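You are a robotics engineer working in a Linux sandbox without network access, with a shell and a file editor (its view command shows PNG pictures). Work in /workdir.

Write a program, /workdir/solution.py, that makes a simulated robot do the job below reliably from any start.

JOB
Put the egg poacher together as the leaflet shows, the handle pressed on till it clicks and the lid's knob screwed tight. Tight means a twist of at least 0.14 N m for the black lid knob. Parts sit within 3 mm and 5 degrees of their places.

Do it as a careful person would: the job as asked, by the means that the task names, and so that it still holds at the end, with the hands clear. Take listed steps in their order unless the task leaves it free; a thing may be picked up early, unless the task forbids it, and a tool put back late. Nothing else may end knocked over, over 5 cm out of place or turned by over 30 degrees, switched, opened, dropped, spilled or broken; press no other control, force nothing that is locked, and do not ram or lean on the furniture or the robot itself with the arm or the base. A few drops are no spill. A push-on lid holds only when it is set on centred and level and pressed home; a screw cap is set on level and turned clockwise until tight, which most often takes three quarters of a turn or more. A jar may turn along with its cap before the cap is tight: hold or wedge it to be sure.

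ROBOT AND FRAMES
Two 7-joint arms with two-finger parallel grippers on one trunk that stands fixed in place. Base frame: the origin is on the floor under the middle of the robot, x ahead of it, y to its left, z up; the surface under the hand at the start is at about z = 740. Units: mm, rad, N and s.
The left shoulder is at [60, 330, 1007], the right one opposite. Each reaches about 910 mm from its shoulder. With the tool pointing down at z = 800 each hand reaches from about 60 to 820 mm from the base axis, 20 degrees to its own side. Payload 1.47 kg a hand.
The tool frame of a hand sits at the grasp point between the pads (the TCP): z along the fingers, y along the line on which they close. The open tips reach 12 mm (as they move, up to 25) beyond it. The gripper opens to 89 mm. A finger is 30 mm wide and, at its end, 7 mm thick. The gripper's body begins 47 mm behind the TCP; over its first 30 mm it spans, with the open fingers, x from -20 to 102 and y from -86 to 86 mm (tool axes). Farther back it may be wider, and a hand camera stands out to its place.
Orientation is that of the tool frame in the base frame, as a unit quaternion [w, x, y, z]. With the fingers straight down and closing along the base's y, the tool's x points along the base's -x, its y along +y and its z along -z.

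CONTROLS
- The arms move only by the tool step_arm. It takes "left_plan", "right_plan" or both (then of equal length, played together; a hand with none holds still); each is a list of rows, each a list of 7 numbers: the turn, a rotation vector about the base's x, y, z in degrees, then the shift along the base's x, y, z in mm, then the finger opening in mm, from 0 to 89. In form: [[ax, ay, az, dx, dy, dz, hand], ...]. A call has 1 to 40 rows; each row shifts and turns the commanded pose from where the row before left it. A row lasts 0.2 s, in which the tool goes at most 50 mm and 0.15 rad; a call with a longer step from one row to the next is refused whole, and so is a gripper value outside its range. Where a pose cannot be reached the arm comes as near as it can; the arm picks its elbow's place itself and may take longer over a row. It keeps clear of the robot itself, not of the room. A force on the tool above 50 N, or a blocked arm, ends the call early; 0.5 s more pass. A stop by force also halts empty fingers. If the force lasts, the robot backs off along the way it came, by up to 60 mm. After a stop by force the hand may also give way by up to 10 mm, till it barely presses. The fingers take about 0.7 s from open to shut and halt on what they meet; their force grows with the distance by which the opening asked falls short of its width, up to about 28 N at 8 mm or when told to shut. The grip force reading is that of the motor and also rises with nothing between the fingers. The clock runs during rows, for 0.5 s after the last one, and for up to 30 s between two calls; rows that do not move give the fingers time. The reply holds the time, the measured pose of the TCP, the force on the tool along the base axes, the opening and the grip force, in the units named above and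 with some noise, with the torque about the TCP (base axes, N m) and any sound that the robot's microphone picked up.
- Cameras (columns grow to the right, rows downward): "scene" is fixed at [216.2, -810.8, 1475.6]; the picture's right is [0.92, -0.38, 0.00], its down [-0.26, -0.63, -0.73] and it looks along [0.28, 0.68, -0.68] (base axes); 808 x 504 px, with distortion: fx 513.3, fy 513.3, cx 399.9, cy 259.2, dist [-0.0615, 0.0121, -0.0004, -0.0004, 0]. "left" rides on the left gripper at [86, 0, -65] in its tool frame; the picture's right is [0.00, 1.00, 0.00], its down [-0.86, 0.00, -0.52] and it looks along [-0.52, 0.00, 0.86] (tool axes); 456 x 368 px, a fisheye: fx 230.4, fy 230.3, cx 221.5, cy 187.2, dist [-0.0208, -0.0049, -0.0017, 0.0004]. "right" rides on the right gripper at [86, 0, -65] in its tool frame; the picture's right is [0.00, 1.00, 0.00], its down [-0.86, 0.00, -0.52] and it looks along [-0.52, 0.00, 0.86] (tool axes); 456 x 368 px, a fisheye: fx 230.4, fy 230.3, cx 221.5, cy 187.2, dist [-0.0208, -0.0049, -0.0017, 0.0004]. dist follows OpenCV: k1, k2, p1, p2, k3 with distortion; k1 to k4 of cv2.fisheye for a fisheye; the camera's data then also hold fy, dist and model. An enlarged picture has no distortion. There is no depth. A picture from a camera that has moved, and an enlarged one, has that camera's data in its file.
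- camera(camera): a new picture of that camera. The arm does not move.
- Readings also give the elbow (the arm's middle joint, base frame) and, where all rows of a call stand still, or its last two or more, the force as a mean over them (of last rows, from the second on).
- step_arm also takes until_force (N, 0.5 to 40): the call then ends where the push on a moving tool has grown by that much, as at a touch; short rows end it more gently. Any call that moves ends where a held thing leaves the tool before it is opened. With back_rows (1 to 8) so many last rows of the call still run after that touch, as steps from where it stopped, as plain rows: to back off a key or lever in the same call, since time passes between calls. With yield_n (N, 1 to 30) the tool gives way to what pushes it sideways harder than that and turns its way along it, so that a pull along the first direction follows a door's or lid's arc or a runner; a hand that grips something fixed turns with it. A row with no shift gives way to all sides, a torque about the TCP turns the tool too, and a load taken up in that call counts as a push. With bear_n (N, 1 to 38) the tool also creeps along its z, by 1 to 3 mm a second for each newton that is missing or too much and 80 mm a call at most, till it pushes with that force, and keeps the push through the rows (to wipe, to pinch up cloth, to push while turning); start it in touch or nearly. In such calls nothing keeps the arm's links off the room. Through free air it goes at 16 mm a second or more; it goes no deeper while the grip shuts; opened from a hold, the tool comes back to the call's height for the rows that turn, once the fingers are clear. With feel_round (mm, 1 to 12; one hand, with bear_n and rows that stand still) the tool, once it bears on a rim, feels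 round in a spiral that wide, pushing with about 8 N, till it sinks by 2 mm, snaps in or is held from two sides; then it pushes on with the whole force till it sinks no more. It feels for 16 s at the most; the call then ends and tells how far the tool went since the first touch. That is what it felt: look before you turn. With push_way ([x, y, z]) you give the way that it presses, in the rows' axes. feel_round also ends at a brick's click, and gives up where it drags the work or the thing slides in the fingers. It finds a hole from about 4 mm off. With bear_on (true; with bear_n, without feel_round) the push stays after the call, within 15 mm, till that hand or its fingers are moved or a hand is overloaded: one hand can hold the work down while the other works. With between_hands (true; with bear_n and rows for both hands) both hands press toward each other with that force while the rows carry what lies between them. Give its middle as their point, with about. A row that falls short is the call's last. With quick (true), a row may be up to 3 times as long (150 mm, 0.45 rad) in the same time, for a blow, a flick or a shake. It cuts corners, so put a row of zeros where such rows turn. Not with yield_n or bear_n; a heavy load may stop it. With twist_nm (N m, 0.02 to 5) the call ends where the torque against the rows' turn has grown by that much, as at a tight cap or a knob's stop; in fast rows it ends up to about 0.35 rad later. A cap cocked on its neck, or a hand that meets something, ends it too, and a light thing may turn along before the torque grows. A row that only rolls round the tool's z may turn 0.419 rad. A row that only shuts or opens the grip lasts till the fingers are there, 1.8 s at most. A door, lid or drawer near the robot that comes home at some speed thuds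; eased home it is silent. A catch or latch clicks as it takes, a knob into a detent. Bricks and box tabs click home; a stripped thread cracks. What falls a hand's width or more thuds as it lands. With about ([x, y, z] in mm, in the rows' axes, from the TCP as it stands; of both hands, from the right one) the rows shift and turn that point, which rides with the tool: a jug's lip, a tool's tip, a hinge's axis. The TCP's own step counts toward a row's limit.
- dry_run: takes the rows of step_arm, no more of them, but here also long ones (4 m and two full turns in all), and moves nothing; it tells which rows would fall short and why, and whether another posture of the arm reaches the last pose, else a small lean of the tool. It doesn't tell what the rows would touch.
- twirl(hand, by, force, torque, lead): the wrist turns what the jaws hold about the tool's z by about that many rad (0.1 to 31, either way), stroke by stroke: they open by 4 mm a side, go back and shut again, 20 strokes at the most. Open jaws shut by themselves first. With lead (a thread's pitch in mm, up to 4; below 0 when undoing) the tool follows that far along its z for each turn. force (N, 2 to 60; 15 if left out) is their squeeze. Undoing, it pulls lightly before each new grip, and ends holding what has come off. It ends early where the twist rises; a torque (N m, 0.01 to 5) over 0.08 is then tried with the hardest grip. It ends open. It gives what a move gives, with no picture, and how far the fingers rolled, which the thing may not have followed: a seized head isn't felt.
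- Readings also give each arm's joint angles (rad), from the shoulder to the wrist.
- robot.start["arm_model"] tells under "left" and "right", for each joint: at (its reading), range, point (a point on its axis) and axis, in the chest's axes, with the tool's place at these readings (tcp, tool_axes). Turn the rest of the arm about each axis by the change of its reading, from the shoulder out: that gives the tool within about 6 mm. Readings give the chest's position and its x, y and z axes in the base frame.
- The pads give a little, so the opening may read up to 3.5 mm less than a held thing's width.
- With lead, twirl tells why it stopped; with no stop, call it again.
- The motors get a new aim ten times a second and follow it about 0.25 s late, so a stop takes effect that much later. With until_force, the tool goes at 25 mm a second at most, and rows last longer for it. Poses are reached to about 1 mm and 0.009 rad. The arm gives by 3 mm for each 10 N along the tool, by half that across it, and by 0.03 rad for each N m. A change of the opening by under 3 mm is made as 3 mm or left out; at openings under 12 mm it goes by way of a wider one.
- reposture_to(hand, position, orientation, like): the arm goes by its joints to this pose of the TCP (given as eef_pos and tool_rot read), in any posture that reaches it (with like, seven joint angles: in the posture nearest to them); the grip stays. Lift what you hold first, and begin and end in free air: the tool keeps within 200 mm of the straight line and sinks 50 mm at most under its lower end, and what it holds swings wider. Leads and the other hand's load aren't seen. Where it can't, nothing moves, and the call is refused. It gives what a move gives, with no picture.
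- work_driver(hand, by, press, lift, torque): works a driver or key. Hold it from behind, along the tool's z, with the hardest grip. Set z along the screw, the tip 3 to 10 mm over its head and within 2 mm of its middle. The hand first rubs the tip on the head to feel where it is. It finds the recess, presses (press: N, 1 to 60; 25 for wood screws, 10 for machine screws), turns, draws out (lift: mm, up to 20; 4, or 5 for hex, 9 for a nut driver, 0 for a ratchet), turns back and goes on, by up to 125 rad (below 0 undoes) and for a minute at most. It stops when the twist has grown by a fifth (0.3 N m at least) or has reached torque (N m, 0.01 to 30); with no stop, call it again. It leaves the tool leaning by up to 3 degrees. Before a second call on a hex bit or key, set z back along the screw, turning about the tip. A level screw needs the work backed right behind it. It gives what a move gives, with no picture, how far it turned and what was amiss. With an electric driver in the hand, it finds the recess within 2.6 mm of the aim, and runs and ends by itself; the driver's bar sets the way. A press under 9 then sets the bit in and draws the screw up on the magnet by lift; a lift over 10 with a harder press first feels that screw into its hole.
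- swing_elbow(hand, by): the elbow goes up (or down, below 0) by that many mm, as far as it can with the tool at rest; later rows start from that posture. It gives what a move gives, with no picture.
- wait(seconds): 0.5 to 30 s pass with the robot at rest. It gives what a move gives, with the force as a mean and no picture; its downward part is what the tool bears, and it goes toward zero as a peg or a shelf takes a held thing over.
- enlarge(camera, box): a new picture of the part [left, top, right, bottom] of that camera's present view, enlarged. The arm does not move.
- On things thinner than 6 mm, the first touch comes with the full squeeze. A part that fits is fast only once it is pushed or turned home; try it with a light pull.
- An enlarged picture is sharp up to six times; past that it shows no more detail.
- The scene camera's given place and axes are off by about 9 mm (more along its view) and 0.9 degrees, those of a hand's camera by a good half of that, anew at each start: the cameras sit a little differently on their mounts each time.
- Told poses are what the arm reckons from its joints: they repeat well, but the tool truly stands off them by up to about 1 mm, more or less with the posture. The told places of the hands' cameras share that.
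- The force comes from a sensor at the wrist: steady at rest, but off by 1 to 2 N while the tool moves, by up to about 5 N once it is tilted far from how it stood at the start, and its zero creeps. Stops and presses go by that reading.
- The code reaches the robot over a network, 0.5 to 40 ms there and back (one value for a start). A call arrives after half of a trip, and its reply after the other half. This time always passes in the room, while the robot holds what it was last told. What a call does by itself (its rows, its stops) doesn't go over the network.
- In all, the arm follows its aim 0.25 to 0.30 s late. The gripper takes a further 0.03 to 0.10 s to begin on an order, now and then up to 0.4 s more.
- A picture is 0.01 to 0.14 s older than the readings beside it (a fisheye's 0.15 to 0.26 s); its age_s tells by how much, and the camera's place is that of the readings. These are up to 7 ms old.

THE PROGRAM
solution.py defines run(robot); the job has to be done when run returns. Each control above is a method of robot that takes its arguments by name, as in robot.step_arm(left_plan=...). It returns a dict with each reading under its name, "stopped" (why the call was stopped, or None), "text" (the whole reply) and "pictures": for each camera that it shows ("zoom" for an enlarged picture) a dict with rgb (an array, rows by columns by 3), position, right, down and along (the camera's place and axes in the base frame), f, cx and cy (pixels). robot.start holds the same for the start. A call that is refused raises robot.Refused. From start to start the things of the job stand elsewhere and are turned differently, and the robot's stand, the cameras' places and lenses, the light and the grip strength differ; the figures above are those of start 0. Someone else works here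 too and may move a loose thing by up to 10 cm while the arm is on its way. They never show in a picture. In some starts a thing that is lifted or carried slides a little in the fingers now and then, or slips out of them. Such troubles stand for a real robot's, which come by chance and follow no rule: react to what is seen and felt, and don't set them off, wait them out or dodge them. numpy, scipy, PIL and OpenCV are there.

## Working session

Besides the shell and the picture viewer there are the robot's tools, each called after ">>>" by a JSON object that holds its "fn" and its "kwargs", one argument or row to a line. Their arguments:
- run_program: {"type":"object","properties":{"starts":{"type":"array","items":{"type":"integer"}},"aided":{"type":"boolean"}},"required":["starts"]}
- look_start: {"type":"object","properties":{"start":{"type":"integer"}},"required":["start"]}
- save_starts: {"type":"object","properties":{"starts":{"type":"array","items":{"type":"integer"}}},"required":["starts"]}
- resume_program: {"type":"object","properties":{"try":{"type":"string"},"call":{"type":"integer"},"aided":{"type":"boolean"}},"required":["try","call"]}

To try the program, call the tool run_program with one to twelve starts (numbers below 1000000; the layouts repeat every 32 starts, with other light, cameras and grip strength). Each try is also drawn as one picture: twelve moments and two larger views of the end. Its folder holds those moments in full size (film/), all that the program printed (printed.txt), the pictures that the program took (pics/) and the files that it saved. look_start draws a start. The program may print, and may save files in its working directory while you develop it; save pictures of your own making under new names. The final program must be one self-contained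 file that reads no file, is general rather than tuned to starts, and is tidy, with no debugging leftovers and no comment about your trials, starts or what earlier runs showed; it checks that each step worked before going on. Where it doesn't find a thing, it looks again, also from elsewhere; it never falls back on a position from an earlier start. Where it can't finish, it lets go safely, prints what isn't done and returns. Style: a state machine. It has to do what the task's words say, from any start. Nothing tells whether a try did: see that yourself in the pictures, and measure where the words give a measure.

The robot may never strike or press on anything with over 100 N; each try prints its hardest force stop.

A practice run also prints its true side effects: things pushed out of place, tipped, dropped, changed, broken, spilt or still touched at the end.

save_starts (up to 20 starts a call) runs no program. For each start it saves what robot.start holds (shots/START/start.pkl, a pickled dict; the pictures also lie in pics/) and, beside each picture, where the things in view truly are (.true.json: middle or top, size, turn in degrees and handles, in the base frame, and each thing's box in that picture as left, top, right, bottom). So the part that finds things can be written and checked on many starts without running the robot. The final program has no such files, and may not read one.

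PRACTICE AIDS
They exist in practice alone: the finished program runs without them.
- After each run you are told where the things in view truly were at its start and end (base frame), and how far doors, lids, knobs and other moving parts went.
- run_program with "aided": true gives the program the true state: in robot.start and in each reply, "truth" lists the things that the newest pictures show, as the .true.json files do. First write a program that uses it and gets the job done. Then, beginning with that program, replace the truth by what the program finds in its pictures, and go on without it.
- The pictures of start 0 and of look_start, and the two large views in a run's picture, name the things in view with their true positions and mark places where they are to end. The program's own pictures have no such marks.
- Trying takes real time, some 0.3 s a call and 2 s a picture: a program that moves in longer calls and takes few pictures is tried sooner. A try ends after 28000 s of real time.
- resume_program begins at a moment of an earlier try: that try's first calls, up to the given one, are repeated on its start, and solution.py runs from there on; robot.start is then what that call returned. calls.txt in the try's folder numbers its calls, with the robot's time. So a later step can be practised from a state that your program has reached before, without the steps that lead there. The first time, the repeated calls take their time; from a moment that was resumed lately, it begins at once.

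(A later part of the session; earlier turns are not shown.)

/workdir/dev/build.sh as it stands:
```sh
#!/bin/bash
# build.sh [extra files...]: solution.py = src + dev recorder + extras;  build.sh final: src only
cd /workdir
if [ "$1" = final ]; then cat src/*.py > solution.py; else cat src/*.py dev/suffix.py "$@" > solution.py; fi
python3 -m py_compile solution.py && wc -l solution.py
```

```bash
cd /workdir && cat src/f_eyes.py src/g_plan.py
```

```text
# --------------------------------------------------------------------------------- seeing

FAIR_FIT, CLEAR_FIT = 0.45, 0.68      # shares of an outline that must be matched
SLIDES = (      # ranges in the tool frame: a part sinks, swings about the pads or spins between them
    (1, 0, 11, 0, 0, 0), (1.5, 0, 1, 0, 14, 0), (1.5, 0, 1, 0, 0, 14))


def over_pan(kind):
    """A part's solids as they show over the pan, where only the lid's rim has green behind it."""
    return LID.solids[:1] if kind is LID else on_any_ground(kind.solids)


def accept(part, fit, least=FAIR_FIT):
    part.doubtful = fit.quality < least
    if part.doubtful:
        raise Trouble(f"the {part.kind.name} is not where it was expected")
    part.pose = fit.pose


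def fit_cup(view, pose, reach):
    pose = fit_standing([view], CUP.solids[:-1], pose, reach).pose
    return fit_standing([view], CUP.solids, find_tab(view, pose), 0, 3)


class Eyes:
    """Finds and measures things with the hands' cameras.

    Each arm has small errors of its own, so the hand that will act is the one that measures.
    """

    def __init__(self, scene, hands, motion):
        self.scene, self.hands, self.motion = scene, hands, motion
        self.wide_views = []
        self.surveys = 0

    # The whole table.

    def survey(self):
        """Looks over the table with both hands, from other places each time."""
        dx, dy, dz = ((0, 0, 0), (-50, 30, -40), (20, -40, -30))[self.surveys % 3]
        self.surveys += 1
        self.wide_views = []
        for hand in self.hands:
            for x, y, z, twist in ((540, 330, 1080, -90), (620, 380, 1040, 0),
                                   (620, 100, 1040, 0), (510, 210, 1080, 75)):
                self.motion.travel(hand, hand.within_reach(hand.join(
                    [x + dx, (y + dy) * hand.side, z + dz, 0, 0, 0, twist * hand.side])))
                self.wide_views.append(hand.look())
        return self.map_table()

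    def map_table(self):
        scene, table = self.scene, TableMap(self.wide_views)
        scene.corners = table.corners
        leaflet = table.find_leaflet()
        if leaflet is not None:
            scene.leaflet = leaflet
        pose = table.find(PAN)
        if pose is None:
            raise Trouble("the pan is not found")
        scene.pan = Part(PAN, pose)
        for part in scene.assembly()[1:]:
            table.erase(part.points, 10)
        poses = [(kind, table.find(kind)) for kind in PARTS for _ in range(scene.missing(kind))]
        scene.loose = [Part(kind, pose) for kind, pose in poses if pose is not None]
        return table

    def search_pan(self, kind):
        """Looks in the pan for parts of a kind that are neither on the table nor known to be seated."""
        scene, hand = self.scene, self.nearest_hand(self.scene.pan)
        self.measure_pan(hand)
        for seat in scene.seats(kind)[:kind.count]:
            if len(scene.of(kind)) < scene.missing(kind):
                part = Part(kind, seat)
                with suppress(Trouble):
                    self.measure_seated(hand, part)
                    scene.loose.append(part)

    def calibrate(self, hand):
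        """Learns how the camera sits, by looking at one large part from all round."""
        def poses(part):
            for twist, spot in ((135, (10, -25, 170)), (45, (40, 40, 180)), (0, (100, 0, 250)),
                                (-45, (30, -40, 170)), (-135, (10, 25, 170))):
                facing = bearing(part.middle - hand.shoulder) + twist * hand.side
                above = (*part.pose[:2, 3], TABLE_Z + (50 if part.kind is PAN else 0))
                yield hand.within_reach(tool_pose(above, facing) @ pose_of(-np.array(spot)))

        def effort(part):
            distance = np.linalg.norm((part.middle - hand.shoulder)[:2])
            return abs(distance - 480) + (150 if part.kind is PAN else 0)

        part = min(self.scene.of(LID) + self.scene.of(RACK) + [self.scene.pan], key=effort)
        views = []
        for pose in poses(part):
            self.motion.travel(hand, pose)
            views.append(hand.look(part.points, 18))
        if calibrate(views, part.kind, part.pose) < 0.25:
            hand.camera.mount = np.eye(4)
            raise Trouble(f"the {part.kind.name} is not where it was expected")
        hand.camera.calibrated = True

    # Single parts.

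    def nearest_hand(self, part):
        return min(self.hands, key=lambda hand: np.linalg.norm(part.middle - hand.shoulder))

    def look_down_on(self, hand, part, margin, aslant=0):
        """A picture of the part from above, or aslant by an angle, as nearly as the hand can manage."""
        middle, size = part.middle, np.ptp(part.points, axis=0).max() / 2 + margin
        options = []
        for facing, pitch, extra in product(range(0, 360, 30), (0, 15, 30), (0, 30, 70)):
            distance = min(60 + 1.5 * size, 260) + extra + aslant
            slant = max(pitch + aslant, np.degrees(np.arctan(size / distance)) - 12)
            ray = pose_of(turn=(0, -slant, 0))[:3, 2]
            tool = tool_pose(middle, facing, pitch) @ pose_of(-EYE_IN_TOOL - distance * ray)
            turn = abs(hand.twist(tool) - hand.twist(hand.pose))
            askew = (slant - pitch) * (part.kind is CUP)
            options.append((hand.strain(tool) + turn / 150 + pitch / 30 + extra / 30 + askew, tool))
        tool = cheapest(options, lambda tool: 0 if self.motion.room(hand, tool) > 20 else np.inf)[1]
        if tool is None:
            raise Trouble(f"the {hand.name} hand can't get over the {part.kind.name}")
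        self.motion.travel(hand, tool)
        return self.past_pan(hand.look(part.points, margin), part)

    def past_pan(self, view, part):
        """The view without the pan, if that may hide some of a loose part on the table."""
        pan = self.scene.pan
        way = heading(bearing(part.middle - pan.pose[:3, 3]))
        if part in self.scene.loose and part.on_table and (view.eye - pan.pose[:3, 3])[:2] @ way < PAN_RADIUS:
            view.hide(apply(pan.pose, PAN_HULL), 4)
        return view

    def inspect(self, hand, part):
        """Measures a part that is known only roughly."""
        view = self.look_down_on(hand, part, 15)
        if part.kind is CUP:
            fit = fit_cup(view, part.pose, 15)
        else:
            poses = [part.pose]
            if part.kind is HANDLE:
                poses.append(part.pose @ upright(2 * HANDLE_MIDDLE, yaw=180))
            fit = best_fit(fit_standing([view], part.kind.solids, pose, 14, 6) for pose in poses)
        accept(part, fit, FAIR_FIT if part.kind in (RACK, HANDLE) else CLEAR_FIT)

    def inspect_doubtful(self, hand, part):
        """Finds out from two pictures whether a part stands, leans or has fallen over."""
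        views = [self.look_down_on(hand, part, 30, aslant) for aslant in (0, 40)]
        if part.kind in FALLEN:
            fits = {kind: best_fit(fit_standing(views, kind.solids, upright(*part.pose[:3, 3], yaw), 20, 15)
                                   for yaw in range(0, 360, 30)) for kind in (part.kind, *FALLEN[part.kind])}
            part.kind = max(fits, key=lambda kind: fits[kind].quality)
            fit = fits[part.kind]
        else:
            guesses = [part.pose] + [part.pose @ leaning(part.kind, 10, way) for way in range(0, 360, 60)]
            fit = best_fit(fit_leaning(views, part.kind, pose) for pose in guesses)
        accept(part, fit, CLEAR_FIT)

    def look_past_load(self, hand, points=None, margin=0):
        view = hand.look(points, margin)
        if hand.load:
            view.hide(Part(hand.load.kind, hand.pose @ hand.held).points, 1.5)
        return view

    def confirm(self, hand, part):
        """Measures the part again from just above it."""
        solids = part.kind.solids if part.on_table else over_pan(part.kind)
        turn = {CUP: 1, HANDLE: 3, RACK: 3}.get(part.kind, 0)
        view = self.past_pan(self.look_past_load(hand, part.points, 8), part)
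        accept(part, fit_standing([view], solids, part.pose, 6, turn))

    def pan_solids(self):
        """What shows of the pan: its rim or the lid's, and its bracket or the handle on that."""
        rim, *handle = PAN.solids
        for part in self.scene.seated:
            if part.kind is HANDLE:
                handle = [solid.moved(part.pose, 0) for solid in HANDLE.solids]
            if part.kind is LID:
                rim = replace(LID.solids[0].moved(part.pose, 1), opaque=True)
        return [rim, *handle]

    def measure_pan(self, hand):
        pan, solids = self.scene.pan, self.pan_solids()
        view = self.look_down_on(hand, Part(replace(PAN, solids=solids), pan.pose), 15)
        accept(pan, fit_standing([view], solids, pan.pose, 12, 4))

    def confirm_pan(self, hand):
        """Measures the pan again from just above it, if enough of it shows past the load."""
        pan, view = self.scene.pan, self.look_past_load(hand)
        fit = likeliest(*(fit_standing([view], self.pan_solids(), pan.pose, reach, 0.3) for reach in (0, 5)))
        if fit.visible > 60:
            accept(pan, fit)

    def measure_lug(self, views):
        pan = self.scene.pan
        accept(pan, fit_standing(views, PAN.solids, pan.pose, 3, 0.5, upright(LUG_RADIUS, 0, LUG_TOP)))

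    def measure_load(self, hand):
        """Finds how the part lies in the fingers. It has slid if that fits the picture clearly better."""
        part = hand.load
        part.pose = hand.pose @ hand.held
        view = hand.look(part.points, 12)
        solids = part.kind.solids if part.gap([self.scene.pan]) > -20 else over_pan(part.kind)
        pads = inverse(hand.held) @ pose_of((0, 0, 15))
        spin = {CUP: 1, RACK: 1, HANDLE: 0.2}.get(part.kind, 0)
        kept = fit_outline([view], solids, part.pose, (3, 0, 0, 0, 0, 0), (3, 1.5, 1, 0.5, 2, 1.5 * spin), pads)
        slid = [fit_outline([view], solids, part.pose, ranges, (1, 1.5, 0.7 * ranges[2], 3, 8, 8 * spin), pads)
                for ranges in SLIDES if spin == 1 or not ranges[5]]
        accept(part, likeliest(kept, *slid), 0.35)
        hand.held = inverse(hand.pose) @ part.pose

    def measure_seated(self, hand, part):
        """Measures a part that lies in or on the pan."""
        view = self.look_down_on(hand, part, 15)
        if part.kind is CUP:
            accept(part, fit_cup(view, part.pose, 5))
        elif part.kind is RACK:
            accept(self.scene.pan, fit_standing([view], self.pan_solids(), self.scene.pan.pose, 5, 1))
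            accept(part, fit_standing([view], over_pan(RACK)[1:], part.pose, 5, 45))
        elif part.kind is LID:
            accept(part, fit_standing([view], over_pan(LID), part.pose, 12), CLEAR_FIT)
        else:
            accept(part, fit_standing([view], KNOB.solids, part.pose, 5))


# ------------------------------------------------------------------------------- planning

def cheapest(options, extra):
    """The best of (cost, option) pairs, where extra(option) adds a cost that is slow to find."""
    best = np.inf, None
    for cost, option in sorted(options, key=lambda pair: pair[0]):
        if cost >= best[0]:
            break
        best = min(best, (cost + extra(option), option), key=lambda pair: pair[0])
    return best


def gap_between(points, others):
    return np.linalg.norm(points[:, None] - others, axis=2).min()


@dataclass(eq=False)
class Grip:
    """A way to hold a part."""
    hand: Hand
    kind: Kind
    facing: float
    pitch: float
    along: float = 0    # from the part's origin, the way it faces
    skew: float = 0     # by which the closing fingers turn the part

    def __post_init__(self):
        kind, (c, s) = self.kind, heading(self.pitch)
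        past = kind.grip_z - kind.tip_z
        height = max(kind.grip_z, kind.floor_z + past * c + 15 * abs(s))
        spot = self.along * heading(self.facing)
        self.tool = (tool_pose((*spot, height), self.facing, self.pitch)
                     @ pose_of((0, 0, past - fingertip(kind.width))))
        self.turn = upright(*spot, yaw=self.skew) @ upright(*-spot)
        self.opening = min(89, round(kind.opening + 0.9 * abs(self.skew)))

    def taking(self, pose):
        """The tool's pose for taking a part at this pose."""
        return pose @ self.turn @ self.tool


class Planner:
    """Chooses hands, grips and places that the arms reach with ease and that leave room."""

    def __init__(self, scene, hands):
        self.scene, self.hands = scene, hands

    def strain(self, hand, tool):
        return (hand.strain(tool) + hand.strain(shifted(tool, z=45))) / 2

    def crowding(self, tool, opening, obstacles):
        points = gripper_points(opening)
        placed = apply(tool, points)
        room = min(self.scene.clearance(placed, obstacles), placed[points[:, 2] < -30, 2].min() - TABLE_Z - 10)
        return max(0, 14 - room) / 2 if room > 2 else np.inf

    def taking_costs(self, part, grips):
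        options = []
        for grip in grips:
            tool = grip.taking(part.pose)
            cost = self.strain(grip.hand, tool)
            if cost < np.inf:
                cost += self.crowding(tool, grip.opening, self.scene.obstacles(part))
                turn = abs(grip.hand.twist(tool) - grip.hand.twist(grip.hand.pose))
                cost += abs(grip.pitch) / 10 + abs(grip.skew) / 4 + 10 * abs(tool[2, 1]) + turn / 400
                options.append((cost, grip))
        return [(cost, grip) for cost, grip in options if cost < np.inf]

    def direct(self, part):
        """The cost, and the grip and seat, for taking a part to the pan in one go."""
        kind = part.kind
        facings = (0, 180) if kind in (CUP, HANDLE) else range(0, 360, 20)
        grips = [Grip(hand, kind, facing, pitch)
                 for hand, facing, pitch in product(self.hands, facings, kind.pitches)]
        options = []
        for (cost, grip), seat in product(self.taking_costs(part, grips), self.scene.seats(kind)):
            hand, tool = grip.hand, seat @ grip.tool
            turn = abs(hand.twist(tool) - hand.twist(grip.taking(part.pose)))
            tab_hard_to_see = kind is CUP and grip.facing == 0
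            cost += self.strain(hand, tool) + abs(grip.pitch) / 8 + turn / 400 + tab_hard_to_see
            options.append((cost, (grip, seat)))
        return cheapest(options, lambda way: self.crowding(
            way[1] @ way[0].tool, way[0].opening, self.scene.others(part)))

    def free_places(self, part):
        """Poses on the bare table for the part, those that suit both arms first."""
        scene = self.scene
        others = scene.others(part) + scene.assembly() + [scene.handle_room()]
        spots = sorted(product(range(310, 700, 30), range(-480, 481, 30)),
                       key=lambda spot: np.hypot(spot[0] - 440, 0.6 * spot[1]))
        centre = upright(-HANDLE_MIDDLE if part.kind is HANDLE else 0)
        for spot in spots:
            trials = [Part(part.kind, upright(*spot, TABLE_Z, yaw) @ centre) for yaw in range(0, 360, 30)]
            poses = [trial.pose for trial in trials if trial.gap(others) > 30
                     and scene.inside_table(trial.points).min() > 25 and scene.clearance(trial.points) > 25]
            if poses:
                yield poses

    def easiest_grips(self, part, holds):
        grips = [Grip(hand, part.kind, *hold) for hold in holds for hand in self.hands]
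        return sorted(self.taking_costs(part, grips), key=lambda pair: pair[0])[:8]

    def relay(self, part):
        """The cost, and the grip and place, for moving a part to where it is easy to take."""
        kind = part.kind
        pitches = [pitch for pitch in (0, 10, -10, 20, -20, 30, 40, 50) if kind is not LID or pitch <= 20]
        if kind is HANDLE:
            holds = [(facing, pitch, along * heading(facing)[0], skew) for facing, pitch, along, skew
                     in product((0, 180), pitches, (0, 45, 90, 135), (0, 15, -15, 30, -30))]
        elif kind.tipping:
            holds = [(facing, pitch, 7 * np.sign(pitch), skew) for facing, pitch, skew
                     in product((0, 180), pitches, range(-45, 46, 15))]
        else:
            holds = product(range(0, 360, 15), pitches)
        return self.best_place(part, self.easiest_grips(part, holds))

    def righting(self, part):
        """The grip and place for tipping up a part that has fallen over, or None."""
        holds = [(180, pitch, 7 * np.sign(pitch), skew) for pitch, skew in product((-10, -20), (0, 15, -15))]
        return self.best_place(part, self.easiest_grips(part, holds), leaning(part.kind, part.kind.tipping, 0))[1]

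    def best_place(self, part, takes, tipped=np.eye(4)):
        """The cost, and the grip and place, for setting a part down with one of these grips."""
        obstacles = self.scene.others(part) + self.scene.assembly()

        def afterwards(way):
            grip, pose = way
            cost = self.crowding(pose @ grip.tool, grip.opening, obstacles)
            if cost < np.inf and not part.kind.tipping:
                was, part.pose = part.pose, pose
                cost += np.clip(self.direct(part)[0] - 3, 0, 50)
                part.pose = was
            return cost

        best = np.inf, None
        for rank, poses in zip(range(40), self.free_places(part)):
            if not takes or best[0] < takes[0][0] + 0.5 + rank / 10:
                break
            poses = [pose @ tipped for pose in poses]
            options = [(cost + self.strain(grip.hand, pose @ grip.tool)
                        + abs(grip.hand.twist(pose @ grip.tool)) / 400, (grip, pose))
                       for cost, grip in takes for pose in poses]
            options = sorted([option for option in options if option[0] < best[0]], key=lambda pair: pair[0])
            best = min(best, cheapest(options[:4], afterwards), key=lambda pair: pair[0])
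        return best

    def escape(self, part):
        """The shortest level shift that takes the part from under what overhangs it."""
        scene = self.scene
        if part.on_table:
            for distance in range(0, 130, 5):
                trials = [Part(part.kind, shifted(part.pose, *distance * heading(way)))
                          for way in range(0, 360, 20)]
                best = max(trials, key=lambda trial: min(trial.gap(scene.assembly()),
                                                         trial.gap(scene.others(part)) + 6))
                if best.gap(scene.assembly()) > 4:
                    return best.pose[:3, 3] - part.pose[:3, 3]
        return np.zeros(3)

    def press_poses(self):
        """Two hands with their poses: one holds the pan down, one presses on the handle's head."""
        pan = self.scene.pan.pose

        def options(hand, spots):
            for (rank, spot), facing, pitch in product(enumerate(spots), range(0, 360, 30), (0, 12, -12)):
                tool = (tool_pose(apply(pan, spot), yaw_of(pan) + facing, pitch)
                        @ pose_of((15 * np.sign(pitch), 0, -fingertip(0))))
                cost = self.strain(hand, tool) + abs(pitch) / 5 + abs(hand.twist(tool)) / 300 + 0.7 * bool(rank)
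                if cost < np.inf:
                    yield cost + self.crowding(tool, 0, self.scene.loose), hand, tool

        def nearness(pair):
            grippers = gap_between(*(apply(tool, gripper_points(0)[::2]) for _, tool in pair))
            arms = gap_between(*(np.linspace(hand.shoulder, hand.shoulder + hand.to_wrist(tool), 30)[:, :2]
                                 for hand, tool in pair))
            if grippers < 40 or arms < 90:
                return np.inf
            return max(0, 110 - grippers) / 10 + max(0, 160 - arms) / 10

        floor = [(-55, 0, PAN_FLOOR), (-35, 40, PAN_FLOOR), (-35, -40, PAN_FLOOR)]
        head = [(LUG_RADIUS, 0, BRACKET_TOP + HANDLE_TOP)]
        pairs = [(hold[0] + press[0], (hold[1:], press[1:]))
                 for holder, presser in (self.hands, self.hands[::-1])
                 for hold, press in product(options(holder, floor), options(presser, head))]
        pair = cheapest(pairs, nearness)[1]
        if pair is None:
            raise Trouble("the hands can't both reach the pan")
        return pair
```

```bash
cd /workdir && cat src/h_job.py
```

```text
# ------------------------------------------------------------------------------- handling

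EASY = 7        # a plan that costs more than this is replaced by a relay, if there is one


def search_pattern(step, rings):
    """Offsets on a grid, from the middle outward."""
    grid = [np.array(cell) * step for cell in product(range(-rings, rings + 1), repeat=2)]
    return sorted((cell for cell in grid if np.hypot(*cell) < (rings + 0.3) * step), key=np.linalg.norm)


class Handling:
    """Takes parts, carries them and puts them down."""

    def __init__(self, scene, motion, eyes, planner):
        self.scene, self.motion, self.eyes, self.planner = scene, motion, eyes, planner

    def take(self, part, grip):
        hand, kind = grip.hand, part.kind
        hover = max(part.top + 14, LOWEST_TRAVEL) - part.pose[2, 3] - kind.tip_z
        hand.grip(grip.opening)
        self.motion.travel(hand, shifted(grip.taking(part.pose), z=hover))
        self.eyes.confirm(hand, part)
        tool = grip.taking(part.pose)
        hand.move(shifted(tool, z=hover))
        if hand.lower(tool) and hand.pose[2, 3] > tool[2, 3] + 2:
            raise Trouble(f"the fingers met something beside the {kind.name}")
        hand.grip(kind.width - 6)
        if not hand.holds(kind.width):
            raise Trouble(f"the fingers did not get hold of the {kind.name}")
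        hand.load, hand.held = part, inverse(hand.pose) @ part.pose @ grip.turn
        hand.held[1, 3] = inverse(grip.tool)[1, 3]
        escape = self.planner.escape(part)
        if escape.any():
            hand.rise(2)
            if hand.follow(hand.path([shifted(hand.pose, *escape)], 4), until_force=5):
                raise Trouble(f"the {kind.name} is stuck")
        hand.move(hand.within_reach(shifted(hand.pose, z=max(30, LOWEST_TRAVEL - part.pose[2, 3]))), speed=15)
        if not kind.tipping:
            self.eyes.measure_load(hand)

    def carry(self, hand, goal, height):
        """Brings the load over its goal."""
        self.motion.travel(hand, hand.within_reach(shifted(goal, z=height) @ inverse(hand.held)))

    def lower_load(self, hand, goal):
        """Lowers the load by touch. Gives the height over its goal at which it came to rest."""
        tool = goal @ inverse(hand.held)
        hand.move(shifted(tool, z=hand.pose[2, 3] - tool[2, 3]))
        if not hand.lower(tool, beyond=8):
            raise Trouble(f"there is nothing under the {hand.load.kind.name}")
        return (hand.pose @ hand.held)[2, 3] - goal[2, 3]

    def let_go(self, hand, pose):
        part = hand.load
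        hand.rise(0.5)
        hand.grip(min(84, part.kind.opening))
        hand.load, part.pose = None, pose
        hand.rise(max(15, part.top + 15 - hand.lowest()))

    def set_down(self, hand, place):
        self.carry(hand, place, LOWEST_TRAVEL - TABLE_Z)
        with suppress(Trouble):
            self.eyes.measure_load(hand)
        if self.lower_load(hand, place) > 15:
            raise Trouble(f"something is under the {hand.load.kind.name}")
        self.let_go(hand, place)

    def relay(self, part, way):
        grip, place = way
        self.take(part, grip)
        self.set_down(grip.hand, place)

    def empty(self, hand):
        """Frees the hand after a step has gone wrong. What it still holds goes on the table."""
        part = hand.load
        if part:
            hand.rise(20)
        if part and hand.holds(part.kind.width):
            grip = Grip(hand, part.kind, 0, 0)
            grip.tool = inverse(hand.held)
            way = self.planner.best_place(part, [(0, grip)])[1]
            if way is None:
                raise Trouble(f"there is no free place for the {part.kind.name}")
            self.set_down(hand, way[1])
        hand.load = None
        hand.grip(min(89, round(hand.opening) + 15))

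    def fetch(self, part):
        """Takes a part for seating, after a relay if need be. Gives the hand and the seat in the pan's frame."""
        planner, eyes = self.planner, self.eyes
        if part.on_table:
            eyes.inspect(eyes.nearest_hand(part), part)
        cost, way = planner.direct(part)
        if cost > EASY:
            relay_cost, relay = planner.relay(part)
            if relay_cost < cost:
                self.relay(part, relay)
                eyes.inspect(relay[0].hand, part)
                cost, way = planner.direct(part)
        if way is None:
            raise Trouble(f"the {part.kind.name} is out of reach")
        grip, seat = way
        in_pan = inverse(self.scene.pan.pose) @ seat
        if part.on_table:
            eyes.measure_pan(grip.hand)
        self.take(part, grip)
        return grip.hand, in_pan

    def lay_in(self, part):
        """Lays the rack, a cup or the lid in the pan. A cup drops the last bit, once the fingers touch the rack."""
        pan = self.scene.pan
        hand, in_pan = self.fetch(part)
        for _ in range(3):
            self.carry(hand, pan.pose @ in_pan, PAN_RIM + 18 - in_pan[2, 3])
            self.eyes.measure_load(hand)
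            self.eyes.confirm_pan(hand)
            height = self.lower_load(hand, pan.pose @ in_pan)
            on_rack = hand.lowest() < pan.pose[2, 3] + RACK_SEAT + 5
            if height < 3 or part.kind is CUP and (height < 8 or on_rack):
                return self.let_go(hand, pan.pose @ in_pan)
        raise Trouble(f"the {part.kind.name} does not come to rest at its place")

    def turn_cup(self, cup, angle):
        """Turns a cup in its hole, with the fingertips pressed lightly on its flange."""
        angle = np.clip(1.2 * angle, -40, 40)

        def turned(tool, by):
            return cup.pose @ upright(yaw=by) @ inverse(cup.pose) @ tool

        options = []
        for hand, facing, pitch in product(self.motion.hands, (0, 180), CUP.pitches):
            touch = tool_pose((0, 0, CUP_FLANGE + abs(pitch) / 4), facing, pitch) @ pose_of((0, 0, -fingertip(60)))
            strain = hand.strain(cup.pose @ touch) + hand.strain(turned(cup.pose @ touch, angle))
            options.append((strain + abs(pitch) / 2, hand, touch))
        cost, hand, touch = min(options, key=lambda option: option[0])
        if cost == np.inf:
            raise Trouble("the cup is out of reach")
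        hand.grip(60)
        self.motion.travel(hand, shifted(cup.pose @ touch, z=35))
        self.eyes.confirm(hand, cup)
        tool = cup.pose @ touch
        hand.move(shifted(tool, z=35))
        if not hand.lower(tool, beyond=4) or hand.pose[2, 3] > tool[2, 3] + 5:
            raise Trouble("the fingers did not get down on the cup's flange")
        hand.follow([turned(shifted(hand.pose, z=-1.2), by) for by in np.linspace(0, angle, 7)])
        hand.rise(35)

    def slip_over(self, hand, goal, peg, step):
        """Feels for the spot at which the load sinks over a peg that stands this high above its goal."""
        for offset in search_pattern(step, 3):
            tool = goal @ upright(*offset) @ inverse(hand.held)
            hand.settle(shifted(tool, z=peg + 3))
            hand.lower(tool, beyond=3, force=3)
            if (hand.pose @ hand.held)[2, 3] < goal[2, 3] + peg - 4:
                return
            hand.rise(3)
        raise Trouble(f"the {hand.load.kind.name} does not go on")

    def stroke(self, hand, spot, angle, step, push):
        """Grips the knob and turns it clockwise. Gives the angle turned, and whether it got tight."""
        start = hand.join([*spot, 0, 0, 0, angle / 2])
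        hand.move(shifted(hand.pose, z=spot[2] - hand.pose[2, 3]), start)
        hand.settle(start)
        hand.grip(0)
        if not hand.holds(KNOB.width):
            raise Trouble("the fingers did not get hold of the knob")
        tight = hand.play([[0, 0, -step, 0, 0, 0]] * (angle // step), bear_n=push, twist_nm=TIGHT)
        turned = angle / 2 - hand.twist(hand.pose)
        hand.grip(52)
        return turned, tight


# ------------------------------------------------------------------------------------ job

TIGHT = 0.24            # N m
LEAST_TURN = 720        # a knob that stops sooner is cocked on its stud
NEARLY_HOME = 850
RUNNING_IN, TIGHTENING = (300, 12, 6), (120, 5, 14)     # turn of a stroke, turn of a row, push
MOST_STEPS, MOST_REPEATS = 150, 5


class State(Enum):
    SURVEY = auto()
    CALIBRATE = auto()
    STAND_UP = auto()
    MAKE_ROOM = auto()
    HOOK_HANDLE = auto()
    PRESS_HANDLE = auto()
    SEAT_RACK = auto()
    SEAT_CUP = auto()
    SEAT_LID = auto()
    CHECK_SEAT = auto()
    SET_KNOB = auto()
    SCREW_KNOB = auto()
    RECOVER = auto()
    DONE = auto()


class Job:
    """The state machine. Each state does one step, checks it and names the next state."""

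    def __init__(self, robot):
        readings = dict(robot.start)
        self.failures = (Trouble, robot.Refused)
        self.hands = [Hand(robot, name, readings) for name in ("left", "right")]
        self.scene = Scene()
        self.motion = Motion(self.scene, self.hands)
        self.planner = Planner(self.scene, self.hands)
        self.eyes = Eyes(self.scene, self.hands, self.motion)
        self.handling = Handling(self.scene, self.motion, self.eyes, self.planner)
        self.knob_turn = 0
        self.knob_tight = False

    def run(self):
        state, troubles = State.SURVEY, Counter()
        for _ in range(MOST_STEPS):
            try:
                state = getattr(self, state.name.lower())()
            except self.failures as trouble:
                print(f"{state.name}: {trouble}")
                troubles[state, str(trouble)] += 1
                state = State.RECOVER
            if state is State.DONE or max(troubles.values(), default=0) > MOST_REPEATS:
                break
        self.withdraw()
        undone = [words for _, words in self.still_to_do()]
        print("Not done: " + "; ".join(undone) if undone else "The egg poacher is put together.")

    def still_to_do(self):
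        missing = self.scene.missing
        clicked = not missing(HANDLE) and any(hand.heard_snap for hand in self.hands)
        return [(state, words) for state, words, due in (
            (State.HOOK_HANDLE, "the handle is not on its lug", missing(HANDLE)),
            (State.PRESS_HANDLE, "the handle has not clicked", not clicked),
            (State.SEAT_RACK, "the rack is not in", missing(RACK)),
            (State.SEAT_CUP, f"{missing(CUP)} of the cups are not in", missing(CUP)),
            (State.SEAT_LID, "the lid is not on", missing(LID)),
            (State.SET_KNOB, "the knob is not on", missing(KNOB)),
            (State.SCREW_KNOB, "the knob is not tight", not self.knob_tight)) if due]

    def next_step(self):
        if not all(hand.camera.calibrated for hand in self.hands):
            return State.CALIBRATE
        if self.scene.doubtful():
            return State.STAND_UP
        if self.scene.missing(HANDLE) and self.in_the_way():
            return State.MAKE_ROOM
        if self.scene.unchecked():
            return State.CHECK_SEAT
        return next((state for state, _ in self.still_to_do()), State.DONE)

    def in_the_way(self):
        """The parts that would lie under the handle once it is on."""
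        return [part for part in self.scene.loose
                if part.kind is not HANDLE and part.gap([self.scene.handle_room()]) < 10]

    def choose(self, kind):
        parts = self.scene.of(kind)
        if not parts:
            raise Trouble(f"no {kind.name} is found")
        return min(parts, key=lambda part: part.middle[0])

    # The states.

    def survey(self):
        table = self.eyes.survey()
        kind = {State.SEAT_RACK: RACK, State.SEAT_CUP: CUP,
                State.SEAT_LID: LID, State.SET_KNOB: KNOB}.get(self.next_step())
        if kind and len(self.scene.of(kind)) < self.scene.missing(kind):
            self.eyes.search_pan(kind)
        if kind in (RACK, LID) and not self.scene.of(kind):
            pose = table.find_leaning(kind)
            self.scene.loose += [] if pose is None else [Part(kind, pose, doubtful=True)]
        return self.next_step()

    def calibrate(self):
        for hand in self.hands[::-1]:
            if not hand.camera.calibrated:
                self.eyes.calibrate(hand)
        self.eyes.map_table()
        return self.next_step()

    def stand_up(self):
        """Looks well at a doubtful part. If it leans or has fallen over, sets it upright on the table."""
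        part = self.scene.doubtful()[0]
        try:
            self.eyes.inspect_doubtful(self.eyes.nearest_hand(part), part)
        finally:
            part.doubtful = False
        if part.on_table and tilt_of(part.pose) < 3 and not part.kind.tipping:
            part.pose = upright(*part.pose[:2, 3], TABLE_Z, yaw_of(part.pose))
            return self.next_step()
        way = part.kind.tipping and self.planner.righting(part) or self.planner.relay(part)[1]
        if way is None:
            raise Trouble(f"the {part.kind.name} has tumbled out of reach")
        self.handling.relay(part, way)
        return State.SURVEY

    def make_room(self):
        part = self.in_the_way()[0]
        self.eyes.inspect(self.eyes.nearest_hand(part), part)
        way = self.planner.relay(part)[1]
        if way is None:
            raise Trouble(f"the {part.kind.name} can't be moved out of the handle's way")
        self.handling.relay(part, way)
        return self.next_step()

    def hook_handle(self):
        handle, pan = self.choose(HANDLE), self.scene.pan
        hand, in_pan = self.handling.fetch(handle)
        views = []
        for side in (-50, 50):
            self.handling.carry(hand, pan.pose @ in_pan @ upright(y=side), 35)
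            views.append(hand.look(apply(pan.pose, PAN.solids[1].points), 6))
        self.eyes.measure_lug(views)
        self.handling.carry(hand, pan.pose @ in_pan, 35)
        self.eyes.measure_load(hand)
        self.handling.slip_over(hand, pan.pose @ in_pan, LUG_TOP - BRACKET_TOP, 0.5)
        self.handling.let_go(hand, pan.pose @ in_pan)
        self.scene.seat(handle)
        return self.next_step()

    def press_handle(self):
        """One hand holds the pan down by its floor while the other presses on the handle's head."""
        self.eyes.measure_pan(self.eyes.nearest_hand(self.scene.handle_room()))
        (holder, hold), (presser, press) = self.planner.press_poses()
        for hand in self.hands:
            hand.grip(0)
        self.motion.travel(holder, shifted(hold, z=PAN_RIM + 25))
        if not holder.lower(hold, beyond=5) or holder.pose[2, 3] > hold[2, 3] + 4:
            raise Trouble("the pan's floor is not where it was expected")
        holder.play([[0] * 6] * 4, bear_n=20, bear_on=True, push_way=[0, 0, -1])
        self.motion.cross(presser, shifted(press, z=25))
        if not presser.lower(press, beyond=4):
            raise Trouble("the handle is not on the lug")
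        for push in (34, 38):
            if not presser.heard_snap:
                presser.play([[0] * 6] * 8, bear_n=push, push_way=[0, 0, -1])
        presser.rise(40)
        self.motion.park(presser)
        holder.rise(PAN_RIM + 25)
        if not presser.heard_snap:
            raise Trouble("the handle did not click")
        return self.next_step()

    def seat_rack(self):
        self.handling.lay_in(self.choose(RACK))
        return State.CHECK_SEAT

    def seat_cup(self):
        self.handling.lay_in(self.choose(CUP))
        return State.CHECK_SEAT

    def seat_lid(self):
        self.handling.lay_in(self.choose(LID))
        return State.CHECK_SEAT

    def check_seat(self):
        """Looks at a part that lies in the pan. A cup is turned right; rack and lid are laid in anew."""
        part = self.scene.unchecked()[0]
        self.eyes.measure_seated(self.nearest_now(part), part)
        seat = self.scene.nearest_seat(part)
        distance, angle = apart(part.pose, seat)[0], wrap(yaw_of(seat) - yaw_of(part.pose))
        if part.kind is CUP and distance > 6:
            raise Trouble("the cup is not in its hole")
        if part.kind is CUP and abs(angle) > 2.5:
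            self.handling.turn_cup(part, angle)
        elif part.kind is RACK and (distance > 1.8 or abs(angle) > 1.8) or part.kind is LID and distance > 4:
            self.handling.lay_in(part)
        else:
            self.scene.seat(part)
        return self.next_step()

    def set_knob(self):
        knob = self.choose(KNOB)
        hand, in_pan = self.handling.fetch(knob)
        lid, seat = self.scene.mounted(LID), self.scene.pan.pose @ in_pan
        seat[:2, 3] = lid.pose[:2, 3]
        self.handling.carry(hand, seat, 30)
        self.eyes.measure_load(hand)
        self.eyes.confirm(hand, lid)
        seat[:2, 3] = lid.pose[:2, 3]
        self.handling.slip_over(hand, seat, STUD_TOP - LID_BOSS, 0.8)
        self.handling.let_go(hand, seat)
        self.scene.seat(knob)
        return self.next_step()

    def screw_knob(self):
        """Runs the knob in with a light push, then tightens it with a push that keeps the lid from turning."""
        knob, lid = self.scene.mounted(KNOB), self.scene.mounted(LID)
        hand = self.nearest_now(knob)
        height = (knob.pose @ Grip(hand, KNOB, 0, 0).tool)[2, 3] + 1
        hand.grip(KNOB.opening)
        self.motion.travel(hand, hand.join([*lid.pose[:2, 3], height + 35, 0, 0, 0, 90]))
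        self.eyes.confirm(hand, lid)
        spot = np.array([*lid.pose[:2, 3], height])
        if hand.lower(hand.join([*spot, 0, 0, 0, 90])):
            raise Trouble("the fingers met something beside the knob")
        stopped_before = False
        for _ in range(16):
            stroke = TIGHTENING if stopped_before or self.knob_turn > NEARLY_HOME else RUNNING_IN
            turned, stopped = self.handling.stroke(hand, spot, *stroke)
            self.knob_turn += turned
            stays_tight = stopped_before and stopped and turned < 45
            if stays_tight:
                break
            stopped_before = stopped
        hand.rise(40)
        if not stays_tight or self.knob_turn < LEAST_TURN:
            raise Trouble("the knob does not run home")
        self.knob_tight = True
        return self.next_step()

    def recover(self):
        for hand in self.hands:
            self.handling.empty(hand)
        return State.STAND_UP if self.scene.doubtful() else State.SURVEY

    def nearest_now(self, part):
        return min(self.hands, key=lambda hand: np.linalg.norm(hand.pose[:3, 3] - part.middle))

    def withdraw(self):
        """Leaves both hands empty and clear."""
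        for hand in self.hands:
            with suppress(*self.failures):
                self.handling.empty(hand)
            if hand.load:
                with suppress(*self.failures):
                    hand.lower(shifted(hand.pose, z=TABLE_Z - hand.pose[2, 3]))
                with suppress(*self.failures):
                    self.handling.let_go(hand, hand.pose @ hand.held)
        for hand in self.hands:
            with suppress(*self.failures):
                self.motion.park(hand)


def run(robot):
    Job(robot).run()
```

```bash
cd /workdir && dev/build.sh final && grep -n "truth\|open(\|pickle\|/tmp" solution.py | head; cat dev/suffix.py | head -80
```

```text
1964 solution.py


# ======================= development only: recorder =======================
import pickle as _pickle, traceback as _tb, time as _time, sys as _sys, builtins as _bi
np.set_printoptions(precision=2, suppress=True, linewidth=200)
_run = run
_NOTES = open('notes.txt', 'w'); _FITS = []
def _short(a):
    if isinstance(a, tuple) and a and isinstance(a[0], Grip):
        g, p = a; return f'{g.hand.name} f{g.facing} p{g.pitch} a{g.along} s{g.skew} -> {p[:2,3].round()} yaw {yaw_of(p):.0f}'
    return a
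def note(*a): _bi.print(f'[{len(REC.log)-1}]', *map(_short, a), file=_NOTES, flush=True)
def print(*a): _bi.print(f'[{len(REC.log)-1}]', *a); note('!!', *a)
_KEY = {'pan':'poaching pan','lid':'poacher lid','rack':'rack','handle':'handle','cup':'poaching cup','knob':'knob'}
def _truth_error(kind, pose):
    T = next((r['truth'] for _, _, r in REC.log[::-1] if r.get('pictures') and r.get('truth')), None)
    T = [t for t in T or [] if _KEY[kind.name] in t['name'] and not (kind is LID and 'knob' in t['name'])]
    if not T: return ''
    c = apply(pose, [{'pan':23.4,'handle':68.7}.get(kind.name,0),0,{'pan':32,'handle':9,'rack':16,'cup':21.6,'lid':26.7,'knob':14}[kind.name]])
    t = min(T, key=lambda t: np.linalg.norm(t['centre'] - c))
    return f"err {(c - t['centre']).round(1)}" + (f" yaw {wrap(yaw_of(pose) - t['yaw'], kind.symmetry):.1f}" if kind.symmetry else '') + (f" tilt {t['tilt']}/{tilt_of(pose):.0f}" if t['tilt'] or tilt_of(pose) > 1.5 else '')
_fit_outline = fit_outline
def fit_outline(views, solids, pose, *a, **k):
    fit = _fit_outline(views, solids, pose, *a, **k); fit.info = (views, solids, pose); return fit
_accept = accept
def accept(part, fit, *a):
    views, solids, pose = fit.info; who = _sys._getframe(1).f_code.co_name
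    d = inverse(pose) @ fit.pose
    note(f'  fit#{len(_FITS)} {who} {part.kind.name} q {fit.quality:.2f} n {fit.visible} moved {d[:3,3].round(1)} {turn_between(np.eye(4), d).round(1)}', _truth_error(part.kind, fit.pose))
    _FITS.append(dict(who=who, kind=part.kind.name, calls=[v.call for v in views], mount=views[0].camera.mount.copy(), solids=[vars(s) for s in solids], start=pose, pose=fit.pose, q=fit.quality))
    return _accept(part, fit, *a)
def _after(cls, name, f):
    g = getattr(cls, name)
    def h(self, *a, **k):
        r = g(self, *a, **k); f(self, r, *a, **k); return r
    setattr(cls, name, h)
def _from(name): return _sys._getframe(3).f_code.co_name == name
_after(Planner, 'direct', lambda s, r, p: _from('fetch') and note(f'{p.kind.name} direct {r[0]:.1f}', r[1]))
_after(Planner, 'relay', lambda s, r, p: note(f'{p.kind.name} relay {r[0]:.1f}', r[1]))
_after(Planner, 'righting', lambda s, r, p: note(f'{p.kind.name} righting', r))
_after(TableMap, 'find_leaning', lambda s, r, k: note('leaning', k.name, None if r is None else (r[:3, 3].round(), round(tilt_of(r)), _truth_error(k, r))))
_after(Planner, 'press_poses', lambda s, r: note('press', [(h.name, round(h.twist(t)), round(tilt_of(t))) for h, t in r]))
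_after(Handling, 'lower_load', lambda s, r, h, g: note(f'put at {r:.1f}'))
_after(Hand, 'lower', lambda s, r, g, **k: (_from('slip_over') or _from('turn_cup') or _from('press_handle')) and note('touch', r, (s.pose[:3, 3] - g[:3, 3]).round(1)))
_after(Hand, 'play', lambda s, r, rows, **k: 'bear_n' in k and note('bear', k['bear_n'], r, 'F', s.read('contact_force'), 'T', s.read('ft_torque'), 'z', round(s.pose[2, 3] - TABLE_Z, 1), 'tw', round(s.twist(s.pose))))
_after(Scene, 'nearest_seat', lambda s, r, p: note(p.kind.name, 'off by', np.round(apart(p.pose, r), 1)))
_view = Hand.view
def _v(self, picture):
    v = _view(self, picture); v.call = len(REC.log) - 1; return v
Hand.view = _v
_calibrate = calibrate
def calibrate(views, kind, pose):
    r = _calibrate(views, kind, pose); m = views[0].camera.mount
    note('calibrated on', kind.name, round(r, 2), m[:3,3].round(2), turn_between(np.eye(4), m).round(2)); return r
_map = Eyes.map_table
def _m(self):
    table = _map(self); s = self.scene
    T = {t['name'] + str(np.round(t['centre'])): t for _, _, r in REC.log[-40:] if r.get('pictures') for t in r.get('truth') or []}
    note('tilted', [(t['name'], np.round(t['centre']).tolist(), t['tilt']) for t in T.values() if t.get('tilt', 0) > 3 and 'leaflet' not in t['name']])
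    note('map', s.corners.round().astype(int).tolist(), 'leaflet', None if s.leaflet is None else (s.leaflet[:2,3].round(), round(yaw_of(s.leaflet))), [(p.kind.name, *p.pose[:2,3].round().astype(int).tolist()) for p in [s.pan] + s.loose])
    return table
Eyes.map_table = _m
for _s in State:
    if hasattr(Job, _s.name.lower()):
        def _wrap(f, name):
            def g(self): note('==', name); return f(self)
            return g
        setattr(Job, _s.name.lower(), _wrap(getattr(Job, _s.name.lower()), _s.name))
class _Rec:
    def __init__(s, robot):
        s._r = robot; s.start = robot.start; s.Refused = robot.Refused; s.log = [('start', {}, s._strip(robot.start))]
    def _strip(s, reply):
        d = dict(reply)
        if d.get('pictures'):
            d['pictures'] = {k: {**v, 'rgb': cv2.imencode('.png', np.ascontiguousarray(v['rgb']))[1]} for k, v in d['pictures'].items()}
        return d
    def __getattr__(s, name):
        def call(**k):
            try: r = getattr(s._r, name)(**k)
            except s._r.Refused as e:
```

>>> {"fn": "run_program", "kwargs": {
  "starts": [16,17,18,19,20,21]
}}

```text
start 16: the program ran to its end; ended at 759 s after 459 calls; force stops 0; side effects: none; picture: runs/033_start16/film.png
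truly, at the start (base frame, mm): steel poaching pan middle [638.0, -102.0, 772.0], turned -45.0 degrees; cup rack middle [528.0, -292.0, 756.0], turned -72.0 degrees; black poaching cup middle [750.0, 15.0, 761.0], turned -38.0 degrees; black poaching cup middle [788.0, 208.0, 761.0], turned -89.0 degrees; black poaching cup middle [661.0, 394.0, 761.0], turned -5.0 degrees; black poaching cup middle [495.0, 383.0, 761.0], turned 27.0 degrees; glass poacher lid middle [593.0, 201.0, 766.0], turned -90.0 degrees; black lid knob middle [748.0, -541.0, 754.0], turned -157.0 degrees; clip-on pan handle middle [599.0, -465.0, 749.0], turned -15.0 degrees
truly, at the end (base frame, mm): steel poaching pan middle [640.0, -100.0, 772.0], turned -46.0 degrees; cup rack middle [624.0, -83.0, 797.0], turned -45.0 degrees; black poaching cup middle [623.0, -137.0, 781.0], turned -91.0 degrees; black poaching cup middle [678.0, -82.0, 781.0], turned 0.0 degrees; black poaching cup middle [570.0, -82.0, 781.0], turned 179.0 degrees; black poaching cup middle [625.0, -29.0, 781.0], turned 89.0 degrees; glass poacher lid middle [624.0, -83.0, 823.0], turned -106.0 degrees; black lid knob middle [624.0, -83.0, 853.0], turned -142.0 degrees; clip-on pan handle middle [763.0, -225.0, 799.0], turned -46.0 degrees
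SEAT_CUP: the cup is not where it was expected
STAND_UP: the cup is not where it was expected
The egg poacher is put together.

start 17: the program ran to its end; ended at 694 s after 409 calls; force stops 0; side effects: none; picture: runs/033_start17/film.png
truly, at the start (base frame, mm): steel poaching pan middle [583.0, -7.0, 772.0], turned -46.0 degrees; cup rack middle [430.0, -142.0, 756.0], turned -84.0 degrees; black poaching cup middle [736.0, 92.0, 761.0], turned 1.0 degrees; black poaching cup middle [731.0, 294.0, 761.0], turned -114.0 degrees; black poaching cup middle [886.0, 413.0, 761.0], turned -37.0 degrees; black poaching cup middle [487.0, 470.0, 761.0], turned -179.0 degrees; glass poacher lid middle [541.0, 287.0, 766.0], turned -79.0 degrees; black lid knob middle [674.0, -290.0, 754.0], turned -116.0 degrees; clip-on pan handle middle [749.0, -389.0, 749.0], turned -3.0 degrees
truly, at the end (base frame, mm): steel poaching pan middle [585.0, -6.0, 772.0], turned -45.0 degrees; cup rack middle [568.0, 10.0, 797.0], turned -45.0 degrees; black poaching cup middle [622.0, 10.0, 781.0], turned 0.0 degrees; black poaching cup middle [568.0, 65.0, 781.0], turned 90.0 degrees; black poaching cup middle [569.0, -43.0, 781.0], turned -87.0 degrees; black poaching cup middle [515.0, 11.0, 781.0], turned -179.0 degrees; glass poacher lid middle [569.0, 12.0, 823.0], turned -94.0 degrees; black lid knob middle [569.0, 12.0, 853.0], turned -103.0 degrees; clip-on pan handle middle [709.0, -129.0, 799.0], turned -45.0 degrees
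SEAT_CUP: the cup is not where it was expected
STAND_UP: the cup is not where it was expected
The egg poacher is put together.

start 18: the program ran to its end; ended at 628 s after 367 calls; force stops 0; side effects: none; picture: runs/033_start18/film.png
truly, at the start (base frame, mm): steel poaching pan middle [528.0, -52.0, 772.0], turned -37.0 degrees; cup rack middle [580.0, -337.0, 756.0], turned 85.0 degrees; black poaching cup middle [728.0, 255.0, 761.0], turned -160.0 degrees; black poaching cup middle [783.0, 370.0, 761.0], turned 29.0 degrees; black poaching cup middle [663.0, 375.0, 761.0], turned 28.0 degrees; black poaching cup middle [498.0, 432.0, 761.0], turned -39.0 degrees; glass poacher lid middle [565.0, 205.0, 766.0], turned -90.0 degrees; black lid knob middle [736.0, -319.0, 754.0], turned -81.0 degrees; clip-on pan handle middle [582.0, -529.0, 749.0], turned -21.0 degrees
truly, at the end (base frame, mm): steel poaching pan middle [529.0, -52.0, 772.0], turned -36.0 degrees; cup rack middle [509.0, -39.0, 797.0], turned 144.0 degrees; black poaching cup middle [458.0, -47.0, 781.0], turned -171.0 degrees; black poaching cup middle [502.0, 15.0, 781.0], turned 99.0 degrees; black poaching cup middle [564.0, -30.0, 781.0], turned 9.0 degrees; black poaching cup middle [519.0, -92.0, 781.0], turned -81.0 degrees; glass poacher lid middle [511.0, -38.0, 823.0], turned -130.0 degrees; black lid knob middle [511.0, -38.0, 853.0], turned -59.0 degrees; clip-on pan handle middle [671.0, -155.0, 799.0], turned -36.0 degrees
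The egg poacher is put together.

start 19: the program ran to its end; ended at 776 s after 449 calls; force stops 0; side effects: none; picture: runs/033_start19/film.png
truly, at the start (base frame, mm): steel poaching pan middle [659.0, -57.0, 772.0], turned -52.0 degrees; cup rack middle [746.0, -341.0, 756.0], turned -173.0 degrees; black poaching cup middle [748.0, 49.0, 761.0], turned -10.0 degrees; black poaching cup middle [853.0, 297.0, 761.0], turned -96.0 degrees; black poaching cup middle [739.0, 406.0, 761.0], turned -82.0 degrees; black poaching cup middle [547.0, 384.0, 761.0], turned -173.0 degrees; glass poacher lid middle [615.0, 205.0, 766.0], turned -90.0 degrees; black lid knob middle [716.0, -506.0, 754.0], turned 165.0 degrees; clip-on pan handle middle [480.0, -543.0, 749.0], turned 174.0 degrees
truly, at the end (base frame, mm): steel poaching pan middle [662.0, -56.0, 772.0], turned -53.0 degrees; cup rack middle [648.0, -38.0, 797.0], turned -143.0 degrees; black poaching cup middle [641.0, -92.0, 781.0], turned -98.0 degrees; black poaching cup middle [702.0, -45.0, 781.0], turned -8.0 degrees; black poaching cup middle [656.0, 16.0, 781.0], turned 81.0 degrees; black poaching cup middle [596.0, -30.0, 781.0], turned 172.0 degrees; glass poacher lid middle [647.0, -38.0, 823.0], turned -110.0 degrees; black lid knob middle [647.0, -38.0, 853.0], turned -155.0 degrees; clip-on pan handle middle [768.0, -196.0, 799.0], turned -53.0 degrees
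SEAT_LID: stopped in row 4 (left hand): the held thing left the tool; the commanded pose is now the measured one
The egg poacher is put together.

start 20: the program ran to its end; ended at 678 s after 396 calls; force stops 0; side effects: none; picture: runs/033_start20/film.png
truly, at the start (base frame, mm): steel poaching pan middle [539.0, -112.0, 772.0], turned -37.0 degrees; cup rack middle [534.0, -300.0, 756.0], turned -39.0 degrees; black poaching cup middle [707.0, 145.0, 761.0], turned 2.0 degrees; black poaching cup middle [817.0, 214.0, 761.0], turned 46.0 degrees; black poaching cup middle [685.0, 374.0, 761.0], turned -92.0 degrees; black poaching cup middle [494.0, 387.0, 761.0], turned 150.0 degrees; glass poacher lid middle [543.0, 201.0, 766.0], turned -86.0 degrees; black lid knob middle [797.0, -461.0, 754.0], turned 78.0 degrees; clip-on pan handle middle [578.0, -555.0, 749.0], turned -89.0 degrees
truly, at the end (base frame, mm): steel poaching pan middle [538.0, -112.0, 772.0], turned -37.0 degrees; cup rack middle [519.0, -99.0, 797.0], turned -36.0 degrees; black poaching cup middle [572.0, -90.0, 781.0], turned 8.0 degrees; black poaching cup middle [527.0, -152.0, 781.0], turned -82.0 degrees; black poaching cup middle [466.0, -106.0, 781.0], turned -172.0 degrees; black poaching cup middle [510.0, -45.0, 781.0], turned 99.0 degrees; glass poacher lid middle [519.0, -97.0, 823.0], turned -122.0 degrees; black lid knob middle [519.0, -97.0, 853.0], turned 47.0 degrees; clip-on pan handle middle [678.0, -217.0, 799.0], turned -37.0 degrees
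SEAT_CUP: stopped in row 8 (left hand): the held thing left the tool; the commanded pose is now the measured one
The egg poacher is put together.

start 21: the program ran to its end; ended at 652 s after 389 calls; force stops 0; side effects: none; picture: runs/033_start21/film.png
truly, at the start (base frame, mm): steel poaching pan middle [593.0, -51.0, 772.0], turned -46.0 degrees; cup rack middle [544.0, -267.0, 756.0], turned -78.0 degrees; black poaching cup middle [694.0, 32.0, 761.0], turned -31.0 degrees; black poaching cup middle [767.0, 413.0, 761.0], turned -174.0 degrees; black poaching cup middle [613.0, 444.0, 761.0], turned -27.0 degrees; black poaching cup middle [395.0, 358.0, 761.0], turned -2.0 degrees; glass poacher lid middle [565.0, 205.0, 766.0], turned -90.0 degrees; black lid knob middle [829.0, -187.0, 754.0], turned -127.0 degrees; clip-on pan handle middle [690.0, -454.0, 749.0], turned -11.0 degrees
truly, at the end (base frame, mm): steel poaching pan middle [593.0, -49.0, 772.0], turned -45.0 degrees; cup rack middle [578.0, -33.0, 797.0], turned -45.0 degrees; black poaching cup middle [524.0, -31.0, 781.0], turned -180.0 degrees; black poaching cup middle [578.0, 20.0, 781.0], turned 89.0 degrees; black poaching cup middle [632.0, -32.0, 781.0], turned -1.0 degrees; black poaching cup middle [578.0, -87.0, 781.0], turned -89.0 degrees; glass poacher lid middle [577.0, -32.0, 823.0], turned -105.0 degrees; black lid knob middle [577.0, -32.0, 853.0], turned 158.0 degrees; clip-on pan handle middle [716.0, -173.0, 799.0], turned -45.0 degrees
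The egg poacher is put together.
```

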